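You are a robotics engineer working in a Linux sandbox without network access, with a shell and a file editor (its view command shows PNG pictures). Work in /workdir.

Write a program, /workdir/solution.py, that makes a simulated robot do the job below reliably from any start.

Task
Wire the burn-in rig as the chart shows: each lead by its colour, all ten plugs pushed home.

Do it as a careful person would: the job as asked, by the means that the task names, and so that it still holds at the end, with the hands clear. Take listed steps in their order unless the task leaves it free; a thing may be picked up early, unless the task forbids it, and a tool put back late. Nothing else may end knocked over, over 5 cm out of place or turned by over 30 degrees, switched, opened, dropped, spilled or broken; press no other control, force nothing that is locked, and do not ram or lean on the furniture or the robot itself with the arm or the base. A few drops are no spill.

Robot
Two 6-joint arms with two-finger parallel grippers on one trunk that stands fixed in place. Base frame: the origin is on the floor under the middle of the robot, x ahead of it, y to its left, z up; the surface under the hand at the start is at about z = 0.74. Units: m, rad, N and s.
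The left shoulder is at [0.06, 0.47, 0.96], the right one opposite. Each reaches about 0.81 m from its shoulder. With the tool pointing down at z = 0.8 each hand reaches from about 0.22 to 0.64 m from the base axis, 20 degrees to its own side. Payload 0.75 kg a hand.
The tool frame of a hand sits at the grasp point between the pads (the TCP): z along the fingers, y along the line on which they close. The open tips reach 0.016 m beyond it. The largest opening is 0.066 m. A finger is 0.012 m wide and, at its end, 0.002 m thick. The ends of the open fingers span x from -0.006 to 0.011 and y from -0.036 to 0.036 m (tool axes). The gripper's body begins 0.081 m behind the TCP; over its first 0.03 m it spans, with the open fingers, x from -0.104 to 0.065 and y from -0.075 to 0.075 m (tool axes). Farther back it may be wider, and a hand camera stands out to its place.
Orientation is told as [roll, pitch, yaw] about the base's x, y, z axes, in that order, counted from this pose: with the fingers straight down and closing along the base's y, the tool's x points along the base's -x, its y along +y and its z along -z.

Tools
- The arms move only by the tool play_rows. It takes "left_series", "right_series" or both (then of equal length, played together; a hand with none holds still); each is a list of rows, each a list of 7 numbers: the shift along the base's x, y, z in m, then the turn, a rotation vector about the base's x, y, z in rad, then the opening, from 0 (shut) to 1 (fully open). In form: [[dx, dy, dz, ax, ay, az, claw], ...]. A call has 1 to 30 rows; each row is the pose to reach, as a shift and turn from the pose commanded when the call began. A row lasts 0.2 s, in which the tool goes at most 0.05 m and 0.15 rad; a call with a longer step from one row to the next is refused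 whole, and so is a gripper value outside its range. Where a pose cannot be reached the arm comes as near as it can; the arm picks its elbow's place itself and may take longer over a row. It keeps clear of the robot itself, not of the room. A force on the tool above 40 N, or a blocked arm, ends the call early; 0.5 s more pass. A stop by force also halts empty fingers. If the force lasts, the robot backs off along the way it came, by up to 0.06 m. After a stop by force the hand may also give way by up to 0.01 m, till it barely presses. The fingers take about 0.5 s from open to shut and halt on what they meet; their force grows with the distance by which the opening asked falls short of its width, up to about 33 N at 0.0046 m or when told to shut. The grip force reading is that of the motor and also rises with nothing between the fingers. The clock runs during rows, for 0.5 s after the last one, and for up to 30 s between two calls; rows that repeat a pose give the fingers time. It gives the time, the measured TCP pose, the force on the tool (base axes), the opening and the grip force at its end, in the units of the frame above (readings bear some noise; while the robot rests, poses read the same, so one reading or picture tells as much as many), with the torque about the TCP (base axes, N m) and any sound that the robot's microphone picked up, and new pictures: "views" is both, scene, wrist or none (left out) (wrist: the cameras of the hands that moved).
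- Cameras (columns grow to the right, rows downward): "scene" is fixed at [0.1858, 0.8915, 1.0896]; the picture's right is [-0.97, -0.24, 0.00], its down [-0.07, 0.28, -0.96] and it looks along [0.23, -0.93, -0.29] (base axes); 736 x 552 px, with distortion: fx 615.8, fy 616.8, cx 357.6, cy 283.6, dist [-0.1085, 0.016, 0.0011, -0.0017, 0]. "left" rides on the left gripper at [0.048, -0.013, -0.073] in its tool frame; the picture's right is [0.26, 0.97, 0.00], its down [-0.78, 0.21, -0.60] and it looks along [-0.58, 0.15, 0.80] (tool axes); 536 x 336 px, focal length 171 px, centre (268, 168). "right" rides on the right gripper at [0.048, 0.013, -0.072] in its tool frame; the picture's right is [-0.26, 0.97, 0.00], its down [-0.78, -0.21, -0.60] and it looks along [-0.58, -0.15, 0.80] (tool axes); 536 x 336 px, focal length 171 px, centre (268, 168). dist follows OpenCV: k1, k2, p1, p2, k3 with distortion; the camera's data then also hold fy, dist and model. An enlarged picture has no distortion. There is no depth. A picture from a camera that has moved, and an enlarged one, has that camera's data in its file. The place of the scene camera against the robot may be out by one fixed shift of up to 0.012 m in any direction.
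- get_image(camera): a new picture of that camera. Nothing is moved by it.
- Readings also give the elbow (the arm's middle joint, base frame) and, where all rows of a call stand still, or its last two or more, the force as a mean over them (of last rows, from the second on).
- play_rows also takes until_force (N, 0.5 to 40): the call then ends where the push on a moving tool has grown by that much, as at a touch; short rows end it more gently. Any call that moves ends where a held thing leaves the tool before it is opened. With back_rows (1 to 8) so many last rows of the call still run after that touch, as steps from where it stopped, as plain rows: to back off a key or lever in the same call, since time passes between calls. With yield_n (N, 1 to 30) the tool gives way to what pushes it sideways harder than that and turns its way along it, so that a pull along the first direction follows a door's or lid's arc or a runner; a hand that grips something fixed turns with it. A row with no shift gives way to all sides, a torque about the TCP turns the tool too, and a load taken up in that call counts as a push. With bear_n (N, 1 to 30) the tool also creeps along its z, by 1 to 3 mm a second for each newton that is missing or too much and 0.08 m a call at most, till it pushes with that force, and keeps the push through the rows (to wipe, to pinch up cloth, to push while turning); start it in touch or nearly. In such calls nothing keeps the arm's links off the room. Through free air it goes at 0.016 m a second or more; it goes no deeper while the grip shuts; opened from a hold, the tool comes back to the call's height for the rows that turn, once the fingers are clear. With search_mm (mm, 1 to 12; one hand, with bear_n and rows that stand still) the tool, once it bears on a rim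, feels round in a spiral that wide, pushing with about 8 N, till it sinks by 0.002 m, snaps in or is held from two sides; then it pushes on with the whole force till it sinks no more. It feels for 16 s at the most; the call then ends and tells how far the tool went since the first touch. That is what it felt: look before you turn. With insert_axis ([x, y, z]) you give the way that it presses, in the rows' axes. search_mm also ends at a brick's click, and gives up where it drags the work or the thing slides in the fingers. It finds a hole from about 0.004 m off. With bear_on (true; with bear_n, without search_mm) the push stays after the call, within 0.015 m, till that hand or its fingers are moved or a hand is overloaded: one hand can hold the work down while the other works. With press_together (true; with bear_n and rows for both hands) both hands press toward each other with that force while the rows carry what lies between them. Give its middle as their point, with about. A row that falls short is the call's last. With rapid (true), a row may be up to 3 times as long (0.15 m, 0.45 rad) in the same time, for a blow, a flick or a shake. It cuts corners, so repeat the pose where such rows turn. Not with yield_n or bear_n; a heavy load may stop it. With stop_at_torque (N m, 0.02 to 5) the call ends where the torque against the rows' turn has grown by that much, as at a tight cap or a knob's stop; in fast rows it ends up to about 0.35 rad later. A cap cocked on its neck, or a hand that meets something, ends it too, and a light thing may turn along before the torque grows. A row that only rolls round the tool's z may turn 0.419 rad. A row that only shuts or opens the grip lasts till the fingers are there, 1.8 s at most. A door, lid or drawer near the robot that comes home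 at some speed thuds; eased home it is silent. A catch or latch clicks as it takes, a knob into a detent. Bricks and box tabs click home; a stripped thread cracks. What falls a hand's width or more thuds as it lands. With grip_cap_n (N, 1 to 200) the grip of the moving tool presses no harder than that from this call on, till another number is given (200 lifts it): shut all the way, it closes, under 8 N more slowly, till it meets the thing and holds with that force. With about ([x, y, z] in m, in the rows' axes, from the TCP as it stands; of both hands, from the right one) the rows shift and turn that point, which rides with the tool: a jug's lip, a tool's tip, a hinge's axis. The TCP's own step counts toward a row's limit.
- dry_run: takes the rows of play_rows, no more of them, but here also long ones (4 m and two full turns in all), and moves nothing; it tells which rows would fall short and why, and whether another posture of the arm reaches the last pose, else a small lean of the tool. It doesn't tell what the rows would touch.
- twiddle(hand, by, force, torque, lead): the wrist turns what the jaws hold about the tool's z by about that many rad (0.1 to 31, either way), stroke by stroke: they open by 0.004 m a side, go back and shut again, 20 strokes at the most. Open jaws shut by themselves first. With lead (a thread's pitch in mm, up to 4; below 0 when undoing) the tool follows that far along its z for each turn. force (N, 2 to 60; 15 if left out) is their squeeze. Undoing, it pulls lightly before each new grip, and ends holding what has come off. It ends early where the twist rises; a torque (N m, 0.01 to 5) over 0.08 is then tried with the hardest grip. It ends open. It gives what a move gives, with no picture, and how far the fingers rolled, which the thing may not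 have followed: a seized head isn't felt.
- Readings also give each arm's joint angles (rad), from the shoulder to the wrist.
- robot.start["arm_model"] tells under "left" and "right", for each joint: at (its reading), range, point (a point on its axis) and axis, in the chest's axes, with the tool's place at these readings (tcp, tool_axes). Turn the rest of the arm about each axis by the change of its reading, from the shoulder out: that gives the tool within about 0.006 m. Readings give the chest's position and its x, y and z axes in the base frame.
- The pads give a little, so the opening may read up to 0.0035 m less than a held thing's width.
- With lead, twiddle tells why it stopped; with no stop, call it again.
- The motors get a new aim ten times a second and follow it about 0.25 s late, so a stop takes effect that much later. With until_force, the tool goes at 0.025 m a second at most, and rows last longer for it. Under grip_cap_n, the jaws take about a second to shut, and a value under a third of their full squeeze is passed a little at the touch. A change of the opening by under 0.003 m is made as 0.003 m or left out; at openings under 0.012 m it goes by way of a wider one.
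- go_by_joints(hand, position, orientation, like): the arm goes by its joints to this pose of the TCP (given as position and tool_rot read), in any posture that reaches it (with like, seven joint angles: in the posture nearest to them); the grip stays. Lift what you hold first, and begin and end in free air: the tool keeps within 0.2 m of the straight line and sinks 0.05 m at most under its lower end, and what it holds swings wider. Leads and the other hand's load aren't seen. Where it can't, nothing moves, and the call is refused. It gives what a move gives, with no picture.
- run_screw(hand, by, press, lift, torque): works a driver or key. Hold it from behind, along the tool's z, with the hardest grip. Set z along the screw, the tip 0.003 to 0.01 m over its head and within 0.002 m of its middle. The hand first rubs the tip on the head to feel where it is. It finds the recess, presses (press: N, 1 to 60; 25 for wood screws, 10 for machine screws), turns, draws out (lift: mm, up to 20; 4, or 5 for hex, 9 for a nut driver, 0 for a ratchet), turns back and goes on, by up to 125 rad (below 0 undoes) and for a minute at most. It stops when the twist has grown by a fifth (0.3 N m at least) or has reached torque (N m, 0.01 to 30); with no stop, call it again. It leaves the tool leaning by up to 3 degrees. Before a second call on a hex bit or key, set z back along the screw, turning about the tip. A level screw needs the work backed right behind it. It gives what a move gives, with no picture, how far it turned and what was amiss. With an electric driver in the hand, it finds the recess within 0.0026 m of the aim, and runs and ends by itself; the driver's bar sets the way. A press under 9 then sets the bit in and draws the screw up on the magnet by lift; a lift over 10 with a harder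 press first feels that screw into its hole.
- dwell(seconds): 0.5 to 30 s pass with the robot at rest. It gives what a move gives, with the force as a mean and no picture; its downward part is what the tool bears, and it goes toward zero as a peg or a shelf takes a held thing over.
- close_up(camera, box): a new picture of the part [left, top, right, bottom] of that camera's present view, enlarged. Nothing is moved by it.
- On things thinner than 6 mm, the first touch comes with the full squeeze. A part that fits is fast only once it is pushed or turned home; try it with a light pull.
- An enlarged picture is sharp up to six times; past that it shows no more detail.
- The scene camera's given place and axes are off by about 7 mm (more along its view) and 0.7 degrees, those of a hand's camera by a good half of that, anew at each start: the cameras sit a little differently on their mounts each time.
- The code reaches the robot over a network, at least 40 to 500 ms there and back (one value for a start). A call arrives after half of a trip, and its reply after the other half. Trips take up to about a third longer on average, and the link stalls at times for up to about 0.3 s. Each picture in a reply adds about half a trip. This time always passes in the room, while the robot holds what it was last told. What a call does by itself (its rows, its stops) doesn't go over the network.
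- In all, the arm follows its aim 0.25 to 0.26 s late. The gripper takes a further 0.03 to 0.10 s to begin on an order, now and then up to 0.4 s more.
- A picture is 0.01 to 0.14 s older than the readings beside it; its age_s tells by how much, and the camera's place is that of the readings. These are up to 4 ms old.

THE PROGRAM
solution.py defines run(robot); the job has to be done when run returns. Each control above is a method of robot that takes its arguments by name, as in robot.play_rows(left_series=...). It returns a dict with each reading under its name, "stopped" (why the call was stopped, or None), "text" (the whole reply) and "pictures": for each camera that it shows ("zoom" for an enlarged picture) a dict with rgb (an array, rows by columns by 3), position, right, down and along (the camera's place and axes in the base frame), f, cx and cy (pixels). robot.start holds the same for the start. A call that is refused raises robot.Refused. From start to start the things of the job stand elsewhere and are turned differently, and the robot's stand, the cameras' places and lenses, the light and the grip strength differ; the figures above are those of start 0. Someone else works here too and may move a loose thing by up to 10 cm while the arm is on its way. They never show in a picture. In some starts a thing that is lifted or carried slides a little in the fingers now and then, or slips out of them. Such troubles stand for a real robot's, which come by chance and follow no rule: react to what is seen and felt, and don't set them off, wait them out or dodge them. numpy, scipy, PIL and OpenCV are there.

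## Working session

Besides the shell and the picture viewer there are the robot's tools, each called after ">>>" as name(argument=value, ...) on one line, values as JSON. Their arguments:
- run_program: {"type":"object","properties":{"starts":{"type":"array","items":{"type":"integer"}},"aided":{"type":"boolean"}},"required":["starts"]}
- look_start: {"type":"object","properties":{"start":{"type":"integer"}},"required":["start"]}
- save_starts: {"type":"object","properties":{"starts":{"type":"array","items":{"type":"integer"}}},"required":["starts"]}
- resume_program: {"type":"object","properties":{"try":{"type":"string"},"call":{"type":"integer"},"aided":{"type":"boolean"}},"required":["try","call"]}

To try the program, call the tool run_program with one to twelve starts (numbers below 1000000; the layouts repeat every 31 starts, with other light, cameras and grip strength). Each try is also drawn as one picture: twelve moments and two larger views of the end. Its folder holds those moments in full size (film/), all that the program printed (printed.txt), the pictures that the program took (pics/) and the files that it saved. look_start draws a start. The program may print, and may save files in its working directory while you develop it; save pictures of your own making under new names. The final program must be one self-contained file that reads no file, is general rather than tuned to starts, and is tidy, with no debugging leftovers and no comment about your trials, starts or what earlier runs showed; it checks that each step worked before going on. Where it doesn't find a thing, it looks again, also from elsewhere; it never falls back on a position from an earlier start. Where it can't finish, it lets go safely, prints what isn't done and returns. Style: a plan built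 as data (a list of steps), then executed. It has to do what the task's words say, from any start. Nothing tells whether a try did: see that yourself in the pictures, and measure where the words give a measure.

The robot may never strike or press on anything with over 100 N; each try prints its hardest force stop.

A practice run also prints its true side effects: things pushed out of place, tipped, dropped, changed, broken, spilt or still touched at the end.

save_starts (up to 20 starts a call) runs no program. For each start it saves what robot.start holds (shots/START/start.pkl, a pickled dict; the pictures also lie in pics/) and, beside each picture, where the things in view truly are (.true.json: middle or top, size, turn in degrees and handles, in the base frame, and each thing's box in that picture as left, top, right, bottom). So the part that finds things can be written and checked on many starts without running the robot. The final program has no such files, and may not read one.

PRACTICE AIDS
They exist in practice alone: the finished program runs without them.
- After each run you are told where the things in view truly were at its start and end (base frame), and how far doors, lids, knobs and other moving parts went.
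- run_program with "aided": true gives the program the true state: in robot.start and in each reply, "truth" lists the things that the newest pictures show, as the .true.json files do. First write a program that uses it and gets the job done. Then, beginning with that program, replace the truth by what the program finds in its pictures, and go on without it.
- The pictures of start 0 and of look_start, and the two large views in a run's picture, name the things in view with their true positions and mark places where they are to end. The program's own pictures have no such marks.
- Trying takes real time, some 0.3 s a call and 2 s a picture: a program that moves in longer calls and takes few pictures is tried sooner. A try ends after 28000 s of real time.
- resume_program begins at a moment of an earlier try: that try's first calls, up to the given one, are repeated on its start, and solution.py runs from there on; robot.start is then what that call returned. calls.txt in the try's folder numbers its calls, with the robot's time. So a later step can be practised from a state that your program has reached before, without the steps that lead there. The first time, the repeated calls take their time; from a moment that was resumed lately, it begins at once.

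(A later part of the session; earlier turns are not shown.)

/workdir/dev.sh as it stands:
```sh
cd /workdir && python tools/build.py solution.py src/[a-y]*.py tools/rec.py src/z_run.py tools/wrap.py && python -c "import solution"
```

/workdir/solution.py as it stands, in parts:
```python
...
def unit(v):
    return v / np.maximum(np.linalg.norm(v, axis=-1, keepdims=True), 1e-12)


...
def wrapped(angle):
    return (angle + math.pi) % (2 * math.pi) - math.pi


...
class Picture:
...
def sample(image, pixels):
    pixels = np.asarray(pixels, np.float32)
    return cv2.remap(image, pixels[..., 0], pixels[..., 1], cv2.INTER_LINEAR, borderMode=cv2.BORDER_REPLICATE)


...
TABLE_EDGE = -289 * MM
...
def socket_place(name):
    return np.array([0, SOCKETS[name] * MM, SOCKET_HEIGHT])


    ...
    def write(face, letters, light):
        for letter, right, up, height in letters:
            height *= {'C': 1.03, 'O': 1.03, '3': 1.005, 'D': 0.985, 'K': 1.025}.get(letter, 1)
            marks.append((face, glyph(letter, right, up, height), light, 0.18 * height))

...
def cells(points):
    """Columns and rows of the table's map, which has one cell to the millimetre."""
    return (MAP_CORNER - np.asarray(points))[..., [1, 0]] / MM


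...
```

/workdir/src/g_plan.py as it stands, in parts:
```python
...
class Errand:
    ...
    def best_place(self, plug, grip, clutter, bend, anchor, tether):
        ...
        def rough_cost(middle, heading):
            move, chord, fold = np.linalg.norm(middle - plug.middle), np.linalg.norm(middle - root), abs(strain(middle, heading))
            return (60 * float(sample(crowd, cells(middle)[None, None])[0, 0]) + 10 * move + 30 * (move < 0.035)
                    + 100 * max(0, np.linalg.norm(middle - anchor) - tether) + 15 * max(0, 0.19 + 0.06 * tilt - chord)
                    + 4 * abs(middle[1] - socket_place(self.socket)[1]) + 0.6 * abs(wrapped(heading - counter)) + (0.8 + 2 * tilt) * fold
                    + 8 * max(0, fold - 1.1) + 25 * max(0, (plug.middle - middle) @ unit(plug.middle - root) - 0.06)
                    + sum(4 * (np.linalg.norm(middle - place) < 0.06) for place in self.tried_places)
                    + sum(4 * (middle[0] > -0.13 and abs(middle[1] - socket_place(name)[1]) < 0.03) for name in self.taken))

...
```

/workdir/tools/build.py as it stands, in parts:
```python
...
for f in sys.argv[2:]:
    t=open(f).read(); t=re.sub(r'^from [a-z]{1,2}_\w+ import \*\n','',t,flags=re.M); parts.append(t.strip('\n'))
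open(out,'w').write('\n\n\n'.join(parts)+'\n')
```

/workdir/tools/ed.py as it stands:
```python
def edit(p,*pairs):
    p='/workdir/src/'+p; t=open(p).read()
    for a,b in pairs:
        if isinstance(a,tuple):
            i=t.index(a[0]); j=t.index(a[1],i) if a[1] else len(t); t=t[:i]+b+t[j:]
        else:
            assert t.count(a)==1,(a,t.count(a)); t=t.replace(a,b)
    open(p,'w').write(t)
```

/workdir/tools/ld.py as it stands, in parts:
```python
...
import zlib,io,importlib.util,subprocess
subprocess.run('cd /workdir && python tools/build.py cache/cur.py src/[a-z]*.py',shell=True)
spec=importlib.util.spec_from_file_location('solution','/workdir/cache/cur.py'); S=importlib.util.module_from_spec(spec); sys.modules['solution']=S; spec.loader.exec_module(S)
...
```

```bash
cd /workdir && cat src/d_hand.py src/e_plug.py src/f_find.py src/fb_chart.py
```

```text
from c_arm import *
# ---------------------------------------------------------------- the fingers in the picture

# A finger's outline as its camera sees it: forward edge, tip, rear edge.  Tool axes, y outward from the pad, mm.
FINGER_OUTLINE = np.array([[-23.5, 6.3, -45], [-0.7, -0.2, 16], [9.2, 0.25, 17.4], [17.8, 23.2, -30]])


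def finger_edges(gap):
    """Points on both fingers' outlines, their directions, and a point inside the finger for each."""
    points, tangents, cores = [], [], []
    for side in (1, -1):
        corners = (FINGER_OUTLINE * MM + gap / 2 * Y) * [1, side, 1]
        for start, end, count in zip(corners, corners[1:], (24, 6, 24)):
            points.append(start + (end - start) * np.linspace(0.1, 0.9, count)[:, None])
            tangents += [unit(end - start)] * count
            cores += [corners.mean(0)] * count
    return np.concatenate(points), np.array(tangents), np.array(cores)


def finger_lines(picture, seat, gap):
    points, tangents, cores = finger_edges(gap)
    pixels, ahead, inside = (picture.pixels(carry(inverse(seat), p)) for p in (points, points + MM * tangents, cores))
    normals = unit(ahead - pixels)[:, ::-1] * [1, -1]
    return points, pixels, normals * np.sign((normals * (pixels - inside)).sum(1))[:, None]


def measure_fingers(views, seat, reach):
    for picture, gap in views:
        points, pixels, normals = finger_lines(picture, seat, gap)
        offsets, found = nearest_edges(picture.grey, pixels, normals, max(1.5, reach * picture.focal / 0.08), 25)
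        found &= picture.shows(carry(inverse(seat), points), 3)
        yield picture, points[found], normals[found], offsets[found], np.full(found.sum(), 0.3)


def find_seat(views, stated):
    """Where the camera truly sits on the tool, from pictures of the fingers against the table."""
    shifts = np.mgrid[-14:15:2, -14:15:2, -14:15:2].reshape(3, -1).T * MM
    score = np.zeros(len(shifts))
    for picture, gap in views:
        points, _, normals = finger_lines(picture, stated, gap)
        pixels = picture.pixels(carry(inverse(stated), points - shifts[:, None]))
        smooth = cv2.GaussianBlur(picture.grey, (0, 0), 1.5)
        score += np.clip(sample(smooth, pixels + 3 * normals) - sample(smooth, pixels - 3 * normals), 0, 80).sum(1)
    seat = shifted(stated, shifts[np.argmax(score)])
    return fit_camera(seat, seat[:3, 3], np.diag(ARM_SPREAD[9:] ** -2.0),
                      lambda camera, reach: measure_fingers(views, camera, reach), np.array([2.5, 1.5, 1, 0.7]) * MM)


def finger_bounds(height):
    """A finger's cross-section so far above its tip: front and rear x, and inner and outer y from its pad."""
    return -0.7 * MM - 0.375 * height, 9.2 * MM + 0.2 * height, 0.1 * height, 2 * MM + 0.46 * height


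def past_fingers(seat, gap, local):
    """Which of the far points, given in the camera's axes, can be seen past the fingers."""
    x, y, z = carry(seat, unit(local)[:, None] * np.arange(30, 115, 4)[:, None] * MM).T
    height, margin = 16.5 * MM - z, 2.5 * MM
    front, rear, inner, outer = finger_bounds(height)
    y = abs(y) - gap / 2
    return ~((height > -margin) & (x > front - margin) & (x < rear + margin)
             & (y > inner - margin) & (y < outer + margin)).any(0)
from d_hand import *
# ---------------------------------------------------------------- plugs

# How much of each colour there is in a pixel, once the table has been made grey.
TINTS = {'red': (1, -1, 0), 'yellow': (0, 1, -1), 'green': (-1, 1, 0), 'blue': (-1, 0, 1), 'white': (-1, 0, 1)}
PLUG_HEIGHT = 6 * MM
MIDDLE = -14 * MM * X


def lathed(*rings):
    angles = np.linspace(0, 2 * math.pi, 16, endpoint=False)
    return np.concatenate([np.c_[np.full(16, x), r * np.cos(angles), r * np.sin(angles)] for x, r in rings]) * MM


def rounded(back, front, half_width, half_height, radius):
    ball = unit(np.mgrid[0:3, 0:3, 0:3].reshape(3, -1).T[1:].astype(float)) * radius
    corner = ball + np.array([(front - back) / 2, half_width, half_height]) - radius
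    signs = np.mgrid[-1:2:2, -1:2:2, -1:2:2].reshape(3, -1).T
    return ((corner * signs[:, None]).reshape(-1, 3) + (front + back) / 2 * X) * MM


class Shape:
    """A plug's convex parts.  Its frame lies where the nose leaves the body, with x along the nose."""

    def __init__(self, body, sleeve, nose):
        self.body, self.sleeve, self.nose = body, sleeve, nose
        self.half_width, self.half_height, self.nose_length = body[:, 1].max(), body[:, 2].max(), nose[:, 0].max()


FLAT = Shape(rounded(-27.6, 0, 9.8, 5.8, 1.9), lathed((-27.6, 4.3), (-38.5, 2.85)), rounded(-1, 8.5, 7, 2.25, 0.3))
ROUND = Shape(lathed((0, 5.9), (-27, 5.9)), lathed((-27, 5.0), (-38.5, 2.5)), lathed((-1, 2.5), (9, 2.5), (10, 1.0)))


def shape_of(colour):
    return ROUND if colour == 'white' else FLAT


def inside(polygon, pixels, margin):
    polygon = np.asarray(polygon, np.float32)
    return np.array([cv2.pointPolygonTest(polygon, (float(u), float(v)), True) > -margin for u, v in pixels], bool)


def plug_lines(picture, camera, shape):
    """Points on the outline of the plug's coloured parts, their pixels, and normals that point inward."""
    parts, hulls = [shape.body, shape.sleeve], []
    for part in parts:
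        pixels = picture.pixels(carry(inverse(camera), part))
        order = cv2.convexHull(pixels.astype(np.float32), returnPoints=False).ravel()
        hulls.append((part[order], pixels[order]))
    points, normals = [], []
    for (corners, pixels), (_, other) in zip(hulls, hulls[::-1]):
        sides, spans = np.roll(corners, -1, 0) - corners, np.roll(pixels, -1, 0) - pixels
        lengths = np.linalg.norm(sides, axis=1)
        ends = np.cumsum(lengths)
        marks = np.arange(0.5 * MM, ends[-1], 0.8 * MM)
        side = np.searchsorted(ends, marks)
        found = corners[side] + sides[side] * (1 - (ends[side] - marks) / lengths[side])[:, None]
        inward = unit(spans[side])[:, ::-1] * [-1, 1]
        cord = (found[:, 0] < shape.sleeve[:, 0].min() + 0.3 * MM)
        kept = ~cord & ~inside(other, picture.pixels(carry(inverse(camera), found)), 1.5)
        points.append(found[kept])
        normals.append(inward[kept])
    points = np.concatenate(points)
    return points, picture.pixels(carry(inverse(camera), points)), np.concatenate(normals)


def table_colour(picture, camera):
    """The bare table's colour in a picture, or None if it shows too little of it."""
    points = np.mgrid[-0.26:-0.01:40j, -0.6:0.7:200j, 0:1].reshape(3, -1).T
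    local = carry(inverse(camera), points)
    pixels = picture.pixels(local[picture.shows(local)])
    if len(pixels) < 20:
        return None
    colours = sample(picture.rgb, pixels[None])[0]
    red, green, blue = colours.T
    beige = colours[(red > 1.02 * blue) & (green > blue) & (red < 1.6 * blue) & (green > 50)]
    return np.median(beige, 0) if len(beige) >= 10 else None


def colour_maps(image):
    """For each lead's colour, how surely a pixel has it; the image is scaled so that the table reads 1."""
    red, green, blue = cv2.split(image / (image.sum(2, keepdims=True) + np.float32(0.25)))
    maps = {'red': (red - np.maximum(green, blue) - 0.06) / 0.1,
            'yellow': np.minimum(np.minimum(red, green) - blue - 0.06, 0.22 - red + green) / 0.1,
            'green': np.minimum((green - red - 0.06) / 0.08, (green - blue) / 0.04),
            'blue': (blue - np.maximum(red, green) - 0.09) / 0.08,
            'white': np.minimum((image[..., 2] - image[..., 0] - 0.04) / 0.12, (image[..., 0] - 0.6) / 0.25)}
    return {colour: np.clip(value, 0, 1) for colour, value in maps.items()}


class View:
    """A hand's picture, with where it was taken from and what the fingers and the leads cover in it."""

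    def __init__(self, arm, picture):
        self.picture, self.camera, self.seat, self.gap = picture, arm.camera, arm.seat, arm.gap
        table = table_colour(picture, self.camera)
        self.table = arm.table = arm.table if table is None else table
        self.maps = colour_maps(picture.rgb / self.table)

    def behind_fingers(self, local):
        """Which of the points, given in the camera's axes, the fingers hide."""
        picture, seat = self.picture, self.seat
        hidden, in_tool = np.zeros(len(local), bool), carry(seat, local)
        for side in (1, -1):
            outline = picture.pixels(carry(inverse(seat), (FINGER_OUTLINE * MM + self.gap / 2 * Y) * [1, side, 1]))
            beyond_pad = [side * p[..., 1] - self.gap / 2 - 0.106 * (16 * MM - p[..., 2]) for p in (in_tool, seat[:3, 3])]
            covered = inside(outline, picture.pixels(local), 0.004 * picture.focal)
            hidden |= covered & ((beyond_pad[0] > 0.3 * MM) | (beyond_pad[1] > 0))
        return hidden

    def fit_plug(self, colour, guess, doubt, least=75):
        """The plug's frame near the guessed one, and the share of its visible outline that agrees.

        The doubt is taken in the plug's axes, about the middle of its body.  The outline counts as so many points
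        at the least.
        """
        picture, shape, camera = self.picture, shape_of(colour), inverse(guess) @ self.camera
        image = cv2.GaussianBlur(picture.rgb @ np.float32(np.array(TINTS[colour]) * 150 / self.table), (0, 0), 0.8)
        others = np.max([strength for other, strength in self.maps.items() if other != colour], 0) - self.maps[colour]
        scale, full = picture.focal / np.linalg.norm(camera[:3, 3] - MIDDLE), max(12.0, 0.4 * np.percentile(image, 99.7))

        def outline(camera):
            points, pixels, normals = plug_lines(picture, camera, shape)
            local = carry(inverse(camera), points)
            kept = picture.shows(local, 3) & ~self.behind_fingers(local)
            return points[kept], pixels[kept], normals[kept]

        def agreement(pixels, blur):
            smooth = cv2.GaussianBlur(image, (0, 0), blur)
            rise = sample(smooth, pixels + 2 * blur * inward) - sample(smooth, pixels - 2 * blur * inward)
            return np.clip(rise / full, -1, 1).mean(1)

        def measure(camera, reach):
            points, pixels, normals = outline(camera)
            if len(points):
                offsets, found = nearest_edges(image, pixels, normals, max(1.5, reach * scale), 0.12 * full)
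                yield picture, points[found], normals[found], offsets[found], np.full(found.sum(), 0.5)

        points, _, inward = outline(camera)
        if len(points) < 25:
            return guess, 0.0
        likely = likely_poses(picture, camera, MIDDLE, doubt, points, max(0.8, 0.8 * MM * scale), agreement, 1)[0]
        camera, _, agreeing = fit_camera(camera, MIDDLE, np.linalg.inv(doubt), measure,
                                         np.array([3, 2, 1.3, 0.8, 0.5, 0.4]) * MM, likely)
        _, pixels, normals = outline(camera)
        crossed = (sample(others, [pixels + MM * scale * normals]) > 0.5).sum() if len(pixels) else 0
        return self.camera @ inverse(camera), min(1.0, agreeing / max(least, 0.7 * len(pixels), len(pixels) - crossed))
from e_plug import *
# ---------------------------------------------------------------- finding plugs and cords

# The part of the table that is searched, in the rig's frame: x and y of its far left corner, rows and columns.
MAP_CORNER, MAP_SIZE = np.array([0.16, 0.72, 0]), (560, 1360)


def cells(points):
    """Columns and rows of the table's map, which has one cell to the millimetre."""
    return (MAP_CORNER - np.asarray(points))[..., [1, 0]] / MM


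def stencil(shape):
    """Points, in mm from the body's middle, where a plug has its colour (body, cord) and where it has not."""
    half = shape.half_width / MM

    def grid(xs, ys):
        return np.array([(x, y) for x in xs for y in ys], float)

    along = np.linspace(-11, 11, 6)
    return (grid(along, np.linspace(2.5 - half, half - 2.5, 4)), grid(np.linspace(-17, -29, 5), [0]),
            np.r_[grid(along, [-half - 4, half + 4]), grid([-24, -28], [-7, 7])],
            grid([19, 21], [-5, 0, 5]) if shape is FLAT else np.r_[grid([19, 22], [-5.5, 5.5]), grid([28, 31], [0])])


def plug_spots(strength, seen, shapes):
    """Where a colour's map looks like one of the shapes from above: score, column and row of the body, and heading."""
    headings = np.radians(np.arange(0, 360, 6))
    ahead = -np.c_[np.sin(headings), np.cos(headings)]
    axes = np.stack([ahead, ahead[:, ::-1] * [1, -1]], 1)
    shifts = np.mgrid[-10:11:2, -2:3:2].reshape(2, -1).T
    spots = []
    for shape in shapes:
        smooth = cv2.GaussianBlur(strength, (0, 0), 0.6 * shape.half_width / MM)
        peaks = np.argwhere((smooth > 0.55) & (smooth >= cv2.dilate(smooth, np.ones((9, 9)))))[:, ::-1]
        for peak in peaks[np.argsort(-smooth[peaks[:, 1], peaks[:, 0]])][:40]:
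            middles = peak + shifts @ axes
            body, cord, flanks, front = (
                sample(strength, (middles[:, :, None] + (points @ axes)[:, None]).reshape(-1, len(points), 2)).mean(1)
                for points in stencil(shape))
            score = 0.5 * body + 0.2 * cord + 0.3 * np.minimum(body, cord) - 0.8 * flanks - 0.4 * front
            best = np.argmax(score)
            middle, way = middles.reshape(-1, 2)[best], best // len(shifts)
            if score[best] > 0.55 and sample(np.uint8(seen), [middle + np.outer([-30, 30], ahead[way])]).all():
                spots.append((score[best], middle, headings[way]))
    kept = []
    for spot in sorted(spots, key=lambda spot: -spot[0]):
        if all(np.linalg.norm(spot[1] - other[1]) > 20 for other in kept):
            kept.append(spot)
    return kept[:4]


def over_rig(points, margin=0.0):
    return (points[..., 0] > -margin) & (abs(points[..., 1] - np.mean(RIG_ENDS)) < np.ptp(RIG_ENDS) / 2 + margin)


def map_points(height):
    rows, columns = np.indices(MAP_SIZE, np.float32) * np.float32(MM)
    return np.stack([MAP_CORNER[0] - rows, MAP_CORNER[1] - columns, np.full(MAP_SIZE, height)], -1)


UNDER_RIG = over_rig(map_points(0), -1 * MM)
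ON_COLOUR_BAR = (abs(map_points(0) - [0.058, 0, 0]) < [0.014, 0.1, 1]).all(2)
DOCK_TOPS = UNDER_RIG & (abs(abs(map_points(0)[..., 1]) - 0.23) < 0.11)


def attitude(heading, pitch=0.0, roll=0.0):
    """A plug's axes; with a pitch above 0 its nose is down."""
    return turn(heading * Z) @ turn(pitch * Y) @ turn(roll * X)


def plug_frame(middle, axes):
    return pose(middle - axes @ MIDDLE, axes)


class Plug:
    """A plug as seen from the eye, above the floor that it lies on.  Slight tilts are taken for none."""

    def __init__(self, colour, frame, share=1.0, floor=0.0, eye=None):
        self.colour, self.shape, self.share = colour, shape_of(colour), share
        self.floor, self.eye, self.middle = floor, eye, carry(frame, MIDDLE)
        self.heading, pitch, roll = Rotation.from_matrix(frame[:3, :3]).as_euler('ZYX')
        roll = wrapped(2 * roll) / 2 if self.shape is FLAT else 0.0
        self.pitch, self.roll = (angle if abs(angle) > 0.1 else 0.0 for angle in (pitch, roll))
        self.frame = plug_frame(self.middle, attitude(self.heading, self.pitch, self.roll))


def fit_lying_plug(view, rough, slack):
    """The plug near a rough one: lying flat if that suits the picture, else tilted by its cord or on its side.

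    The slack, in mm, is how far off its place and its height may be.
    """
    shape, fits = rough.shape, []
    rolls = (0.0, 0.55, -0.55, math.pi / 2) if shape is FLAT else (0.0,)
    for index, (pitch, roll) in enumerate([(0.0, 0.0), *itertools.product((0.1, 0.42, 0.75), rolls)]):
        axes, ray = attitude(rough.heading, pitch, roll), rough.middle - rough.eye
        height = rough.floor - ((np.r_[shape.body, shape.nose] - MIDDLE) @ axes[2]).min()
        guess = plug_frame(rough.middle + ray * (height - rough.middle[2]) / ray[2], axes)
        tilt = 0.15 if index else 0.025 * slack[1]
        doubt = np.diag(np.square([0, 0, 0, tilt if shape is FLAT else 0.001, tilt, 0.12]))
        doubt[:3, :3] = axes.T @ np.diag(np.square(np.array(slack)[[0, 0, 1]] * MM)) @ axes
        frame, share = view.fit_plug(rough.colour, guess, doubt)
        fits.append(Plug(rough.colour, frame, share - 0.05 * (index > 0), rough.floor, view.camera[:3, 3]))
        if fits[-1].share > 0.88:
            break
    return max(fits, key=lambda plug: plug.share)


def cord_bend(plug, strength):
    """By what angle the cord in a colour's map turns off behind the plug's sleeve."""
    angles, way = np.linspace(-2.2, 2.2, 89), plug.heading + math.pi
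    arc = carry(plug.frame, -0.045 * X) + 0.04 * np.c_[np.cos(way + angles), np.sin(way + angles), 0 * angles]
    return angles[np.argmax(sample(strength, cells(arc)[None])[0] - 0.1 * abs(angles))]


def cord_stretches(colour, strength):
    """Straight stretches of cord in a colour's map, as stand-ins for plugs whose middles they are."""
    rows, columns = np.nonzero(strength)
    points = MAP_CORNER + np.c_[-rows, -columns, np.full(len(rows), 2)] * MM
    stretches = []
    for point in points[::15]:
        near = points[np.linalg.norm(points - point, axis=1) < 12 * MM]
        if len(near) > 40 and all(np.linalg.norm(point - other.middle) > 0.02 for other in stretches):
            spreads, ways = np.linalg.eigh(np.cov(near[:, :2].T))
            if spreads[1] > 10 * spreads[0]:
                stretches.append(Plug(colour, plug_frame(near.mean(0), attitude(heading_of(ways[:, 1])))))
    return stretches


def table_maps(view, floor=0.0):
    """Each colour's map of the table, or of the boxes' tops if that is the floor, and which cells the view covers."""
    image, seen = flattened(view.picture, view.camera, MAP_CORNER + (floor + PLUG_HEIGHT) * Z, -MM * Y, -MM * X,
                            MAP_SIZE[::-1])
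    maps = colour_maps(image / view.table)
    for colour, strength in maps.items():
        strength *= ~UNDER_RIG if not floor else DOCK_TOPS if colour == 'white' else UNDER_RIG & ~ON_COLOUR_BAR
    return maps, seen


def find_plugs(view, colours, floor=0.0, slack=(3, 0.5)):
    """The plugs of these colours that lie on the table, or on the boxes if their tops are the floor."""
    maps, seen = table_maps(view, floor)
    plugs = []
    for colour in colours:
        for score, (column, row), heading in plug_spots(maps[colour], seen, {shape_of(colour), ROUND}):
            middle = MAP_CORNER + [-row * MM, -column * MM, floor + PLUG_HEIGHT]
            rough = Plug(colour, plug_frame(middle, attitude(heading)), score, floor, view.camera[:3, 3])
            plug = fit_lying_plug(view, rough, slack)
            trace('spot', colour, score, plug.share, plug.frame[:3, 3] / MM, math.degrees(heading), plug.pitch, plug.roll)  # DEV
            if plug.share + score > (1.56 if colour == 'white' else 1.4):
                plugs.append(plug)
    return plugs
from f_find import *
# ---------------------------------------------------------------- the chart

# Where the labels' print lies: across in lengths of a line from its left end, and down in rows from the line.
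LABEL_MIDDLES = (-0.36, 1.365)
LABEL_FACE = np.stack(np.meshgrid(np.linspace(-0.34, 0.34, 230), np.linspace(-0.44, 0.12, 52)), -1)
CHART_OUTLINE = np.array([(across, down) for across in (-0.85, 1.85) for down in (-0.9, 4.6)])


def word_pattern(ink):
    """The inked part of an image at a standard size, scaled so that patterns can be compared by their product."""
    left, top, width, height = cv2.boundingRect(np.uint8(ink > 0.5))
    pattern = cv2.GaussianBlur(cv2.resize(ink[top:top + height, left:left + width], (64, 24)), (0, 0), 1.2)
    return unit((pattern - pattern.mean(1, keepdims=True)).ravel())


def printed(word):
    ink, right = np.zeros((110, 110 * len(word) + 60), np.float32), 5
    for letter in word:
        loops = glyph(letter, 0, 0, 100)
        cv2.fillPoly(ink, [np.int32(loop * [1, -1] + [right - loops[0][:, 0].min(), 55]) for loop in loops], 1)
        right += np.ptp(loops[0][:, 0]) + 13
    return word_pattern(ink)


def read_label(face):
    """The socket that a label names, or None."""
    low, high = np.percentile(face, [25, 97])
    ink = np.clip((face - low) / max(high - low, 20), 0, 1)
    columns = np.flatnonzero((ink > 0.5).sum(0) > 2)
    if len(columns) < 60:
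        return None
    space = np.argmax(np.diff(columns))
    words = [word_pattern(ink[:, first:last + 1]) for first, last in (columns[[0, space]], columns[[space + 1, -1]])]
    likeness = {name: np.array([printed(word) @ seen for word, seen in zip(name.split(), words)]) for name in SOCKETS}
    second, best = sorted(likeness, key=lambda name: likeness[name].sum())[-2:]
    trace('label', best, tuple(likeness[best]), second, tuple(likeness[second]))  # DEV
    return best if likeness[best].min() > 0.6 and (likeness[best] - likeness[second]).sum() > 0.08 else None


def drawn_lines(strength):
    """The left and right ends of the largest long patches in a colour's map."""
    _, marks, stats, _ = cv2.connectedComponentsWithStats(np.uint8(strength > 0.5))
    areas = stats[1:, cv2.CC_STAT_AREA]
    for mark in [index + 1 for index in np.argsort(-areas)[:4] if areas[index] > 100]:
        pixels = np.argwhere(marks == mark)[:, ::-1].astype(float)
        middle = pixels.mean(0)
        normal, way = np.linalg.eigh(np.cov(pixels.T))[1].T
        way = way * np.sign(way[0])
        along, across = (pixels - middle) @ way, (pixels - middle) @ normal
        core = along[abs(across) < 1.5]
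        if len(core) and 5 * np.ptp(across) < np.ptp(core) < 12 * np.ptp(across):
            yield middle + np.outer([core.min() - 0.5, core.max() + 0.5], way)


def chart_layouts(picture):
    """The ways that the chart may lie in a hand's picture: the colours of its rows, and a map from it to pixels.

    The chart is found by its coloured lines.  The white one, which is hard to see, takes the row that they leave.
    """
    image = np.ascontiguousarray(picture.rgb[::-1, ::-1])
    palest = image.min(2)
    maps = colour_maps(image / np.median(image[palest >= np.percentile(palest, 90)], 0))
    choices = [[(colour, ends) for ends in drawn_lines(maps[colour])] for colour in TINTS if colour != 'white']
    for lines, gap in itertools.product(itertools.product(*choices), range(len(TINTS))):
        colours, ends = zip(*sorted(lines, key=lambda line: line[1][:, 1].sum()))
        grid = np.array([(end, row) for row in range(len(TINTS)) if row != gap for end in (0, 1)], float)
        pixels = picture.size - 1 - np.concatenate(ends)
        warp = cv2.findHomography(grid, pixels)[0]
        if warp is not None and abs(cv2.perspectiveTransform(grid[None], warp) - pixels).max() < 2:
            yield colours[:gap] + ('white',) + colours[gap:], warp


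def chart_labels(picture, colours, warp):
    """The sockets that the chart names, as {(colour, end of its line): socket}."""
    labels, brightness = {}, picture.rgb.max(2)
    for (row, colour), end in itertools.product(enumerate(colours), (0, 1)):
        pixels = cv2.perspectiveTransform(LABEL_FACE + [LABEL_MIDDLES[end], row], warp)
        if ((pixels > 0) & (pixels < picture.size)).all():
            labels[colour, end] = read_label(sample(brightness, pixels))
    return {place: socket for place, socket in labels.items() if socket}
```

```bash
cd /workdir/tools && cat > e.py <<'EOF'
from ed import edit
edit('g_plan.py',
 ("""            return (60 * float(sample(crowd, cells(middle)[None, None])[0, 0]) + 10 * move + 30 * (move < 0.035)
                    + 100 * max(0, np.linalg.norm(middle - anchor) - tether) + 15 * max(0, 0.19 + 0.06 * tilt - chord)
                    + 4 * abs(middle[1] - socket_place(self.socket)[1]) + 0.6 * abs(wrapped(heading - counter)) + (0.8 + 2 * tilt) * fold
                    + 8 * max(0, fold - 1.1) + 25 * max(0, (plug.middle - middle) @ unit(plug.middle - root) - 0.06)
""",
  """            return (60 * float(sample(crowd, cells(middle)[None, None])[0, 0]) + 10 * move + 30 * (move < 0.035)
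                    + 100 * max(0, np.linalg.norm(middle - anchor) - tether) + 100 * max(0, TABLE_EDGE + 0.08 - middle[0])
                    + 4 * abs(middle[1] - socket_place(self.socket)[1]) + 0.6 * abs(wrapped(heading - counter))
                    + (0.8 + 2 * tilt) * fold + 8 * max(0, fold - 1.1) + 15 * max(0, 0.19 + 0.06 * tilt - chord)
                    + 25 * max(0, (plug.middle - middle) @ unit(plug.middle - root) - 0.06)
"""))
EOF
python e.py && cd .. && sh dev.sh && cp solution.py cache/dev_050.py && awk 'length>120 && !/# DEV/ {print FILENAME": "FNR": "length}' src/*.py | wc -l; awk 'length>125 && !/# DEV/ {print FILENAME": "FNR": "length}' src/*.py
```

```text
27
src/g_plan.py: 224: 129
src/g_plan.py: 236: 131
src/g_plan.py: 262: 131
src/h_job.py: 52: 126
src/h_job.py: 266: 129
src/h_job.py: 291: 137
src/h_job.py: 434: 128
```

```bash
cd /workdir && cat > tools/final.py <<'EOF'
import glob, re, sys, ast
out = sys.argv[1] if len(sys.argv) > 1 else 'solution.py'
parts = []
for f in sorted(glob.glob('src/[a-z]*.py')):
    t = open(f).read()
    t = re.sub(r'^from [a-z]{1,2}_\w+ import \*\n', '', t, flags=re.M)
    t = ''.join(l for l in t.splitlines(True) if '# DEV' not in l)
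    t = re.sub(r'\n\n\n+(    +\S)', r'\n\n\1', t)
    t = re.sub(r'\n\n\n\n+', '\n\n\n', t)
    parts.append(t.strip('\n'))
text = '\n\n\n'.join(parts) + '\n'
open(out, 'w').write(text)
tree = ast.parse(text)
loads = {}
for n in ast.walk(tree):
    if isinstance(n, ast.Name) and isinstance(n.ctx, ast.Load): loads[n.id] = 1
    if isinstance(n, ast.Attribute) and isinstance(n.ctx, ast.Load): loads[n.attr] = 1
for n in ast.walk(tree):
    if isinstance(n, (ast.FunctionDef, ast.ClassDef)) and n.name not in loads and not n.name.startswith('__'): print('unused def', n.name, n.lineno)
    if isinstance(n, ast.Attribute) and isinstance(n.ctx, ast.Store) and n.attr not in loads: print('unused attr', n.attr, n.lineno)
    if isinstance(n, ast.FunctionDef):
        used = {m.id for m in ast.walk(n) if isinstance(m, ast.Name) and isinstance(m.ctx, ast.Load)}
        stored = {m.id for m in ast.walk(n) if isinstance(m, ast.Name) and isinstance(m.ctx, ast.Store)} | {a.arg for a in n.args.args}
        for s in stored - used - {'_', 'self'}: print('unused local', s, 'in', n.name, n.lineno)
for n in tree.body:
    if isinstance(n, ast.Assign):
        for m in ast.walk(n):
            if isinstance(m, ast.Name) and isinstance(m.ctx, ast.Store) and m.id not in loads: print('unused global', m.id)
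import builtins
defined = {n.id for n in ast.walk(tree) if isinstance(n, ast.Name) and isinstance(n.ctx, ast.Store)} | {n.name for n in ast.walk(tree) if isinstance(n, (ast.FunctionDef, ast.ClassDef))} | {a.arg for n in ast.walk(tree) if isinstance(n, ast.arguments) for a in n.args + ([n.vararg] if n.vararg else []) + ([n.kwarg] if n.kwarg else [])} | {a.asname or a.name for n in ast.walk(tree) if isinstance(n, (ast.Import, ast.ImportFrom)) for a in n.names} | {n.name for n in ast.walk(tree) if isinstance(n, ast.ExceptHandler)}
print('undefined', {n.id for n in ast.walk(tree) if isinstance(n, ast.Name)} - defined - set(dir(builtins)))
for i, l in enumerate(text.split('\n'), 1):
    if len(l) > 120: print(i, len(l), l.strip()[:70])
print(len(text.split('\n')), 'lines')
EOF
python tools/final.py cache/final_try.py
```

```text
unused local strength in table_maps 997
unused def run 1892
unused local cost in best_grip 1279
undefined set()
547 121 """Push along the rig's x with one (force, rocking turn) after another
825 122 beyond_pad = [side * p[..., 1] - self.gap / 2 - 0.106 * (16 * MM - p[.
839 121 scale, full = picture.focal / np.linalg.norm(camera[:3, 3] - MIDDLE), 
1154 121 """Whether the robot, which keeps clear of itself by its own readings,
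1184 121 """A way to take a plug so far behind its front: the hand leaning alon
1186 123 def __init__(self, arm, plug, cost, width, margin, back, lean, flip=0.
1187 124 self.arm, self.width, self.opening, self.roll, self.reach, self.past =
1211 125 arms if abs(plug.roll) < 0.9 else (), MARGINS, (14 * MM, 11 * MM, 19 *
1226 122 for reach in (DEEP, SHALLOW) for back in (14 * MM, 7 * MM, 21 * MM) fo
1243 123 grip = Grip(arm, stretch, 30 * distance + lean + 30 * roll ** 2, 3 * M
1315 122 and at_ease(choice.arm, frame @ choice.frame) and self.leads_home(choi
1322 129 move, chord, fold = np.linalg.norm(middle - plug.middle), np.linalg.no
1324 122 + 100 * max(0, np.linalg.norm(middle - anchor) - tether) + 100 * max(0
1329 124 + sum(4 * (middle[0] > -0.13 and abs(middle[1] - socket_place(name)[1]
1334 131 for cost, middle, heading in sorted(((rough_cost(*place), *place) for 
1344 123 for weight, place, way in ((0.5, middle, heading), (0.3, middle, swung
1359 131 cost = 6 * max(0, abs(reached[0] + 0.12) - 0.05) - min(drawn, 0.07) + 
1443 126 if all(clearance(arm, nudged(raised(start, height), part * step), max(
1471 121 camera, information, share = sight_rig(pictures, arm.camera, pivot, se
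1583 124 near = [plug for plug in self.plugs if plug.colour == colour and np.li
1652 129 for (distance, lean), y in itertools.product(((0.5, 0.85), (0.44, 0.72
1655 123 for place, socket in self.look_at_chart(arm, middle + corners([-0.14, 
1657 124 named = {place: socket for place, count in votes.items() for socket, t
1676 137 arm.shift(slide(next((way for way in ways if clearance(arm, shifted(ar
1790 124 tether = max(0.3, np.linalg.norm(plug.middle - anchor), np.linalg.norm
1801 128 grip = errand.best_grip([*direct_grips(self.arms, plug), *moving_grips
1868 121 return steps + [Step(f'see the {colours[socket]} plug home in {socket}
1903 lines
```

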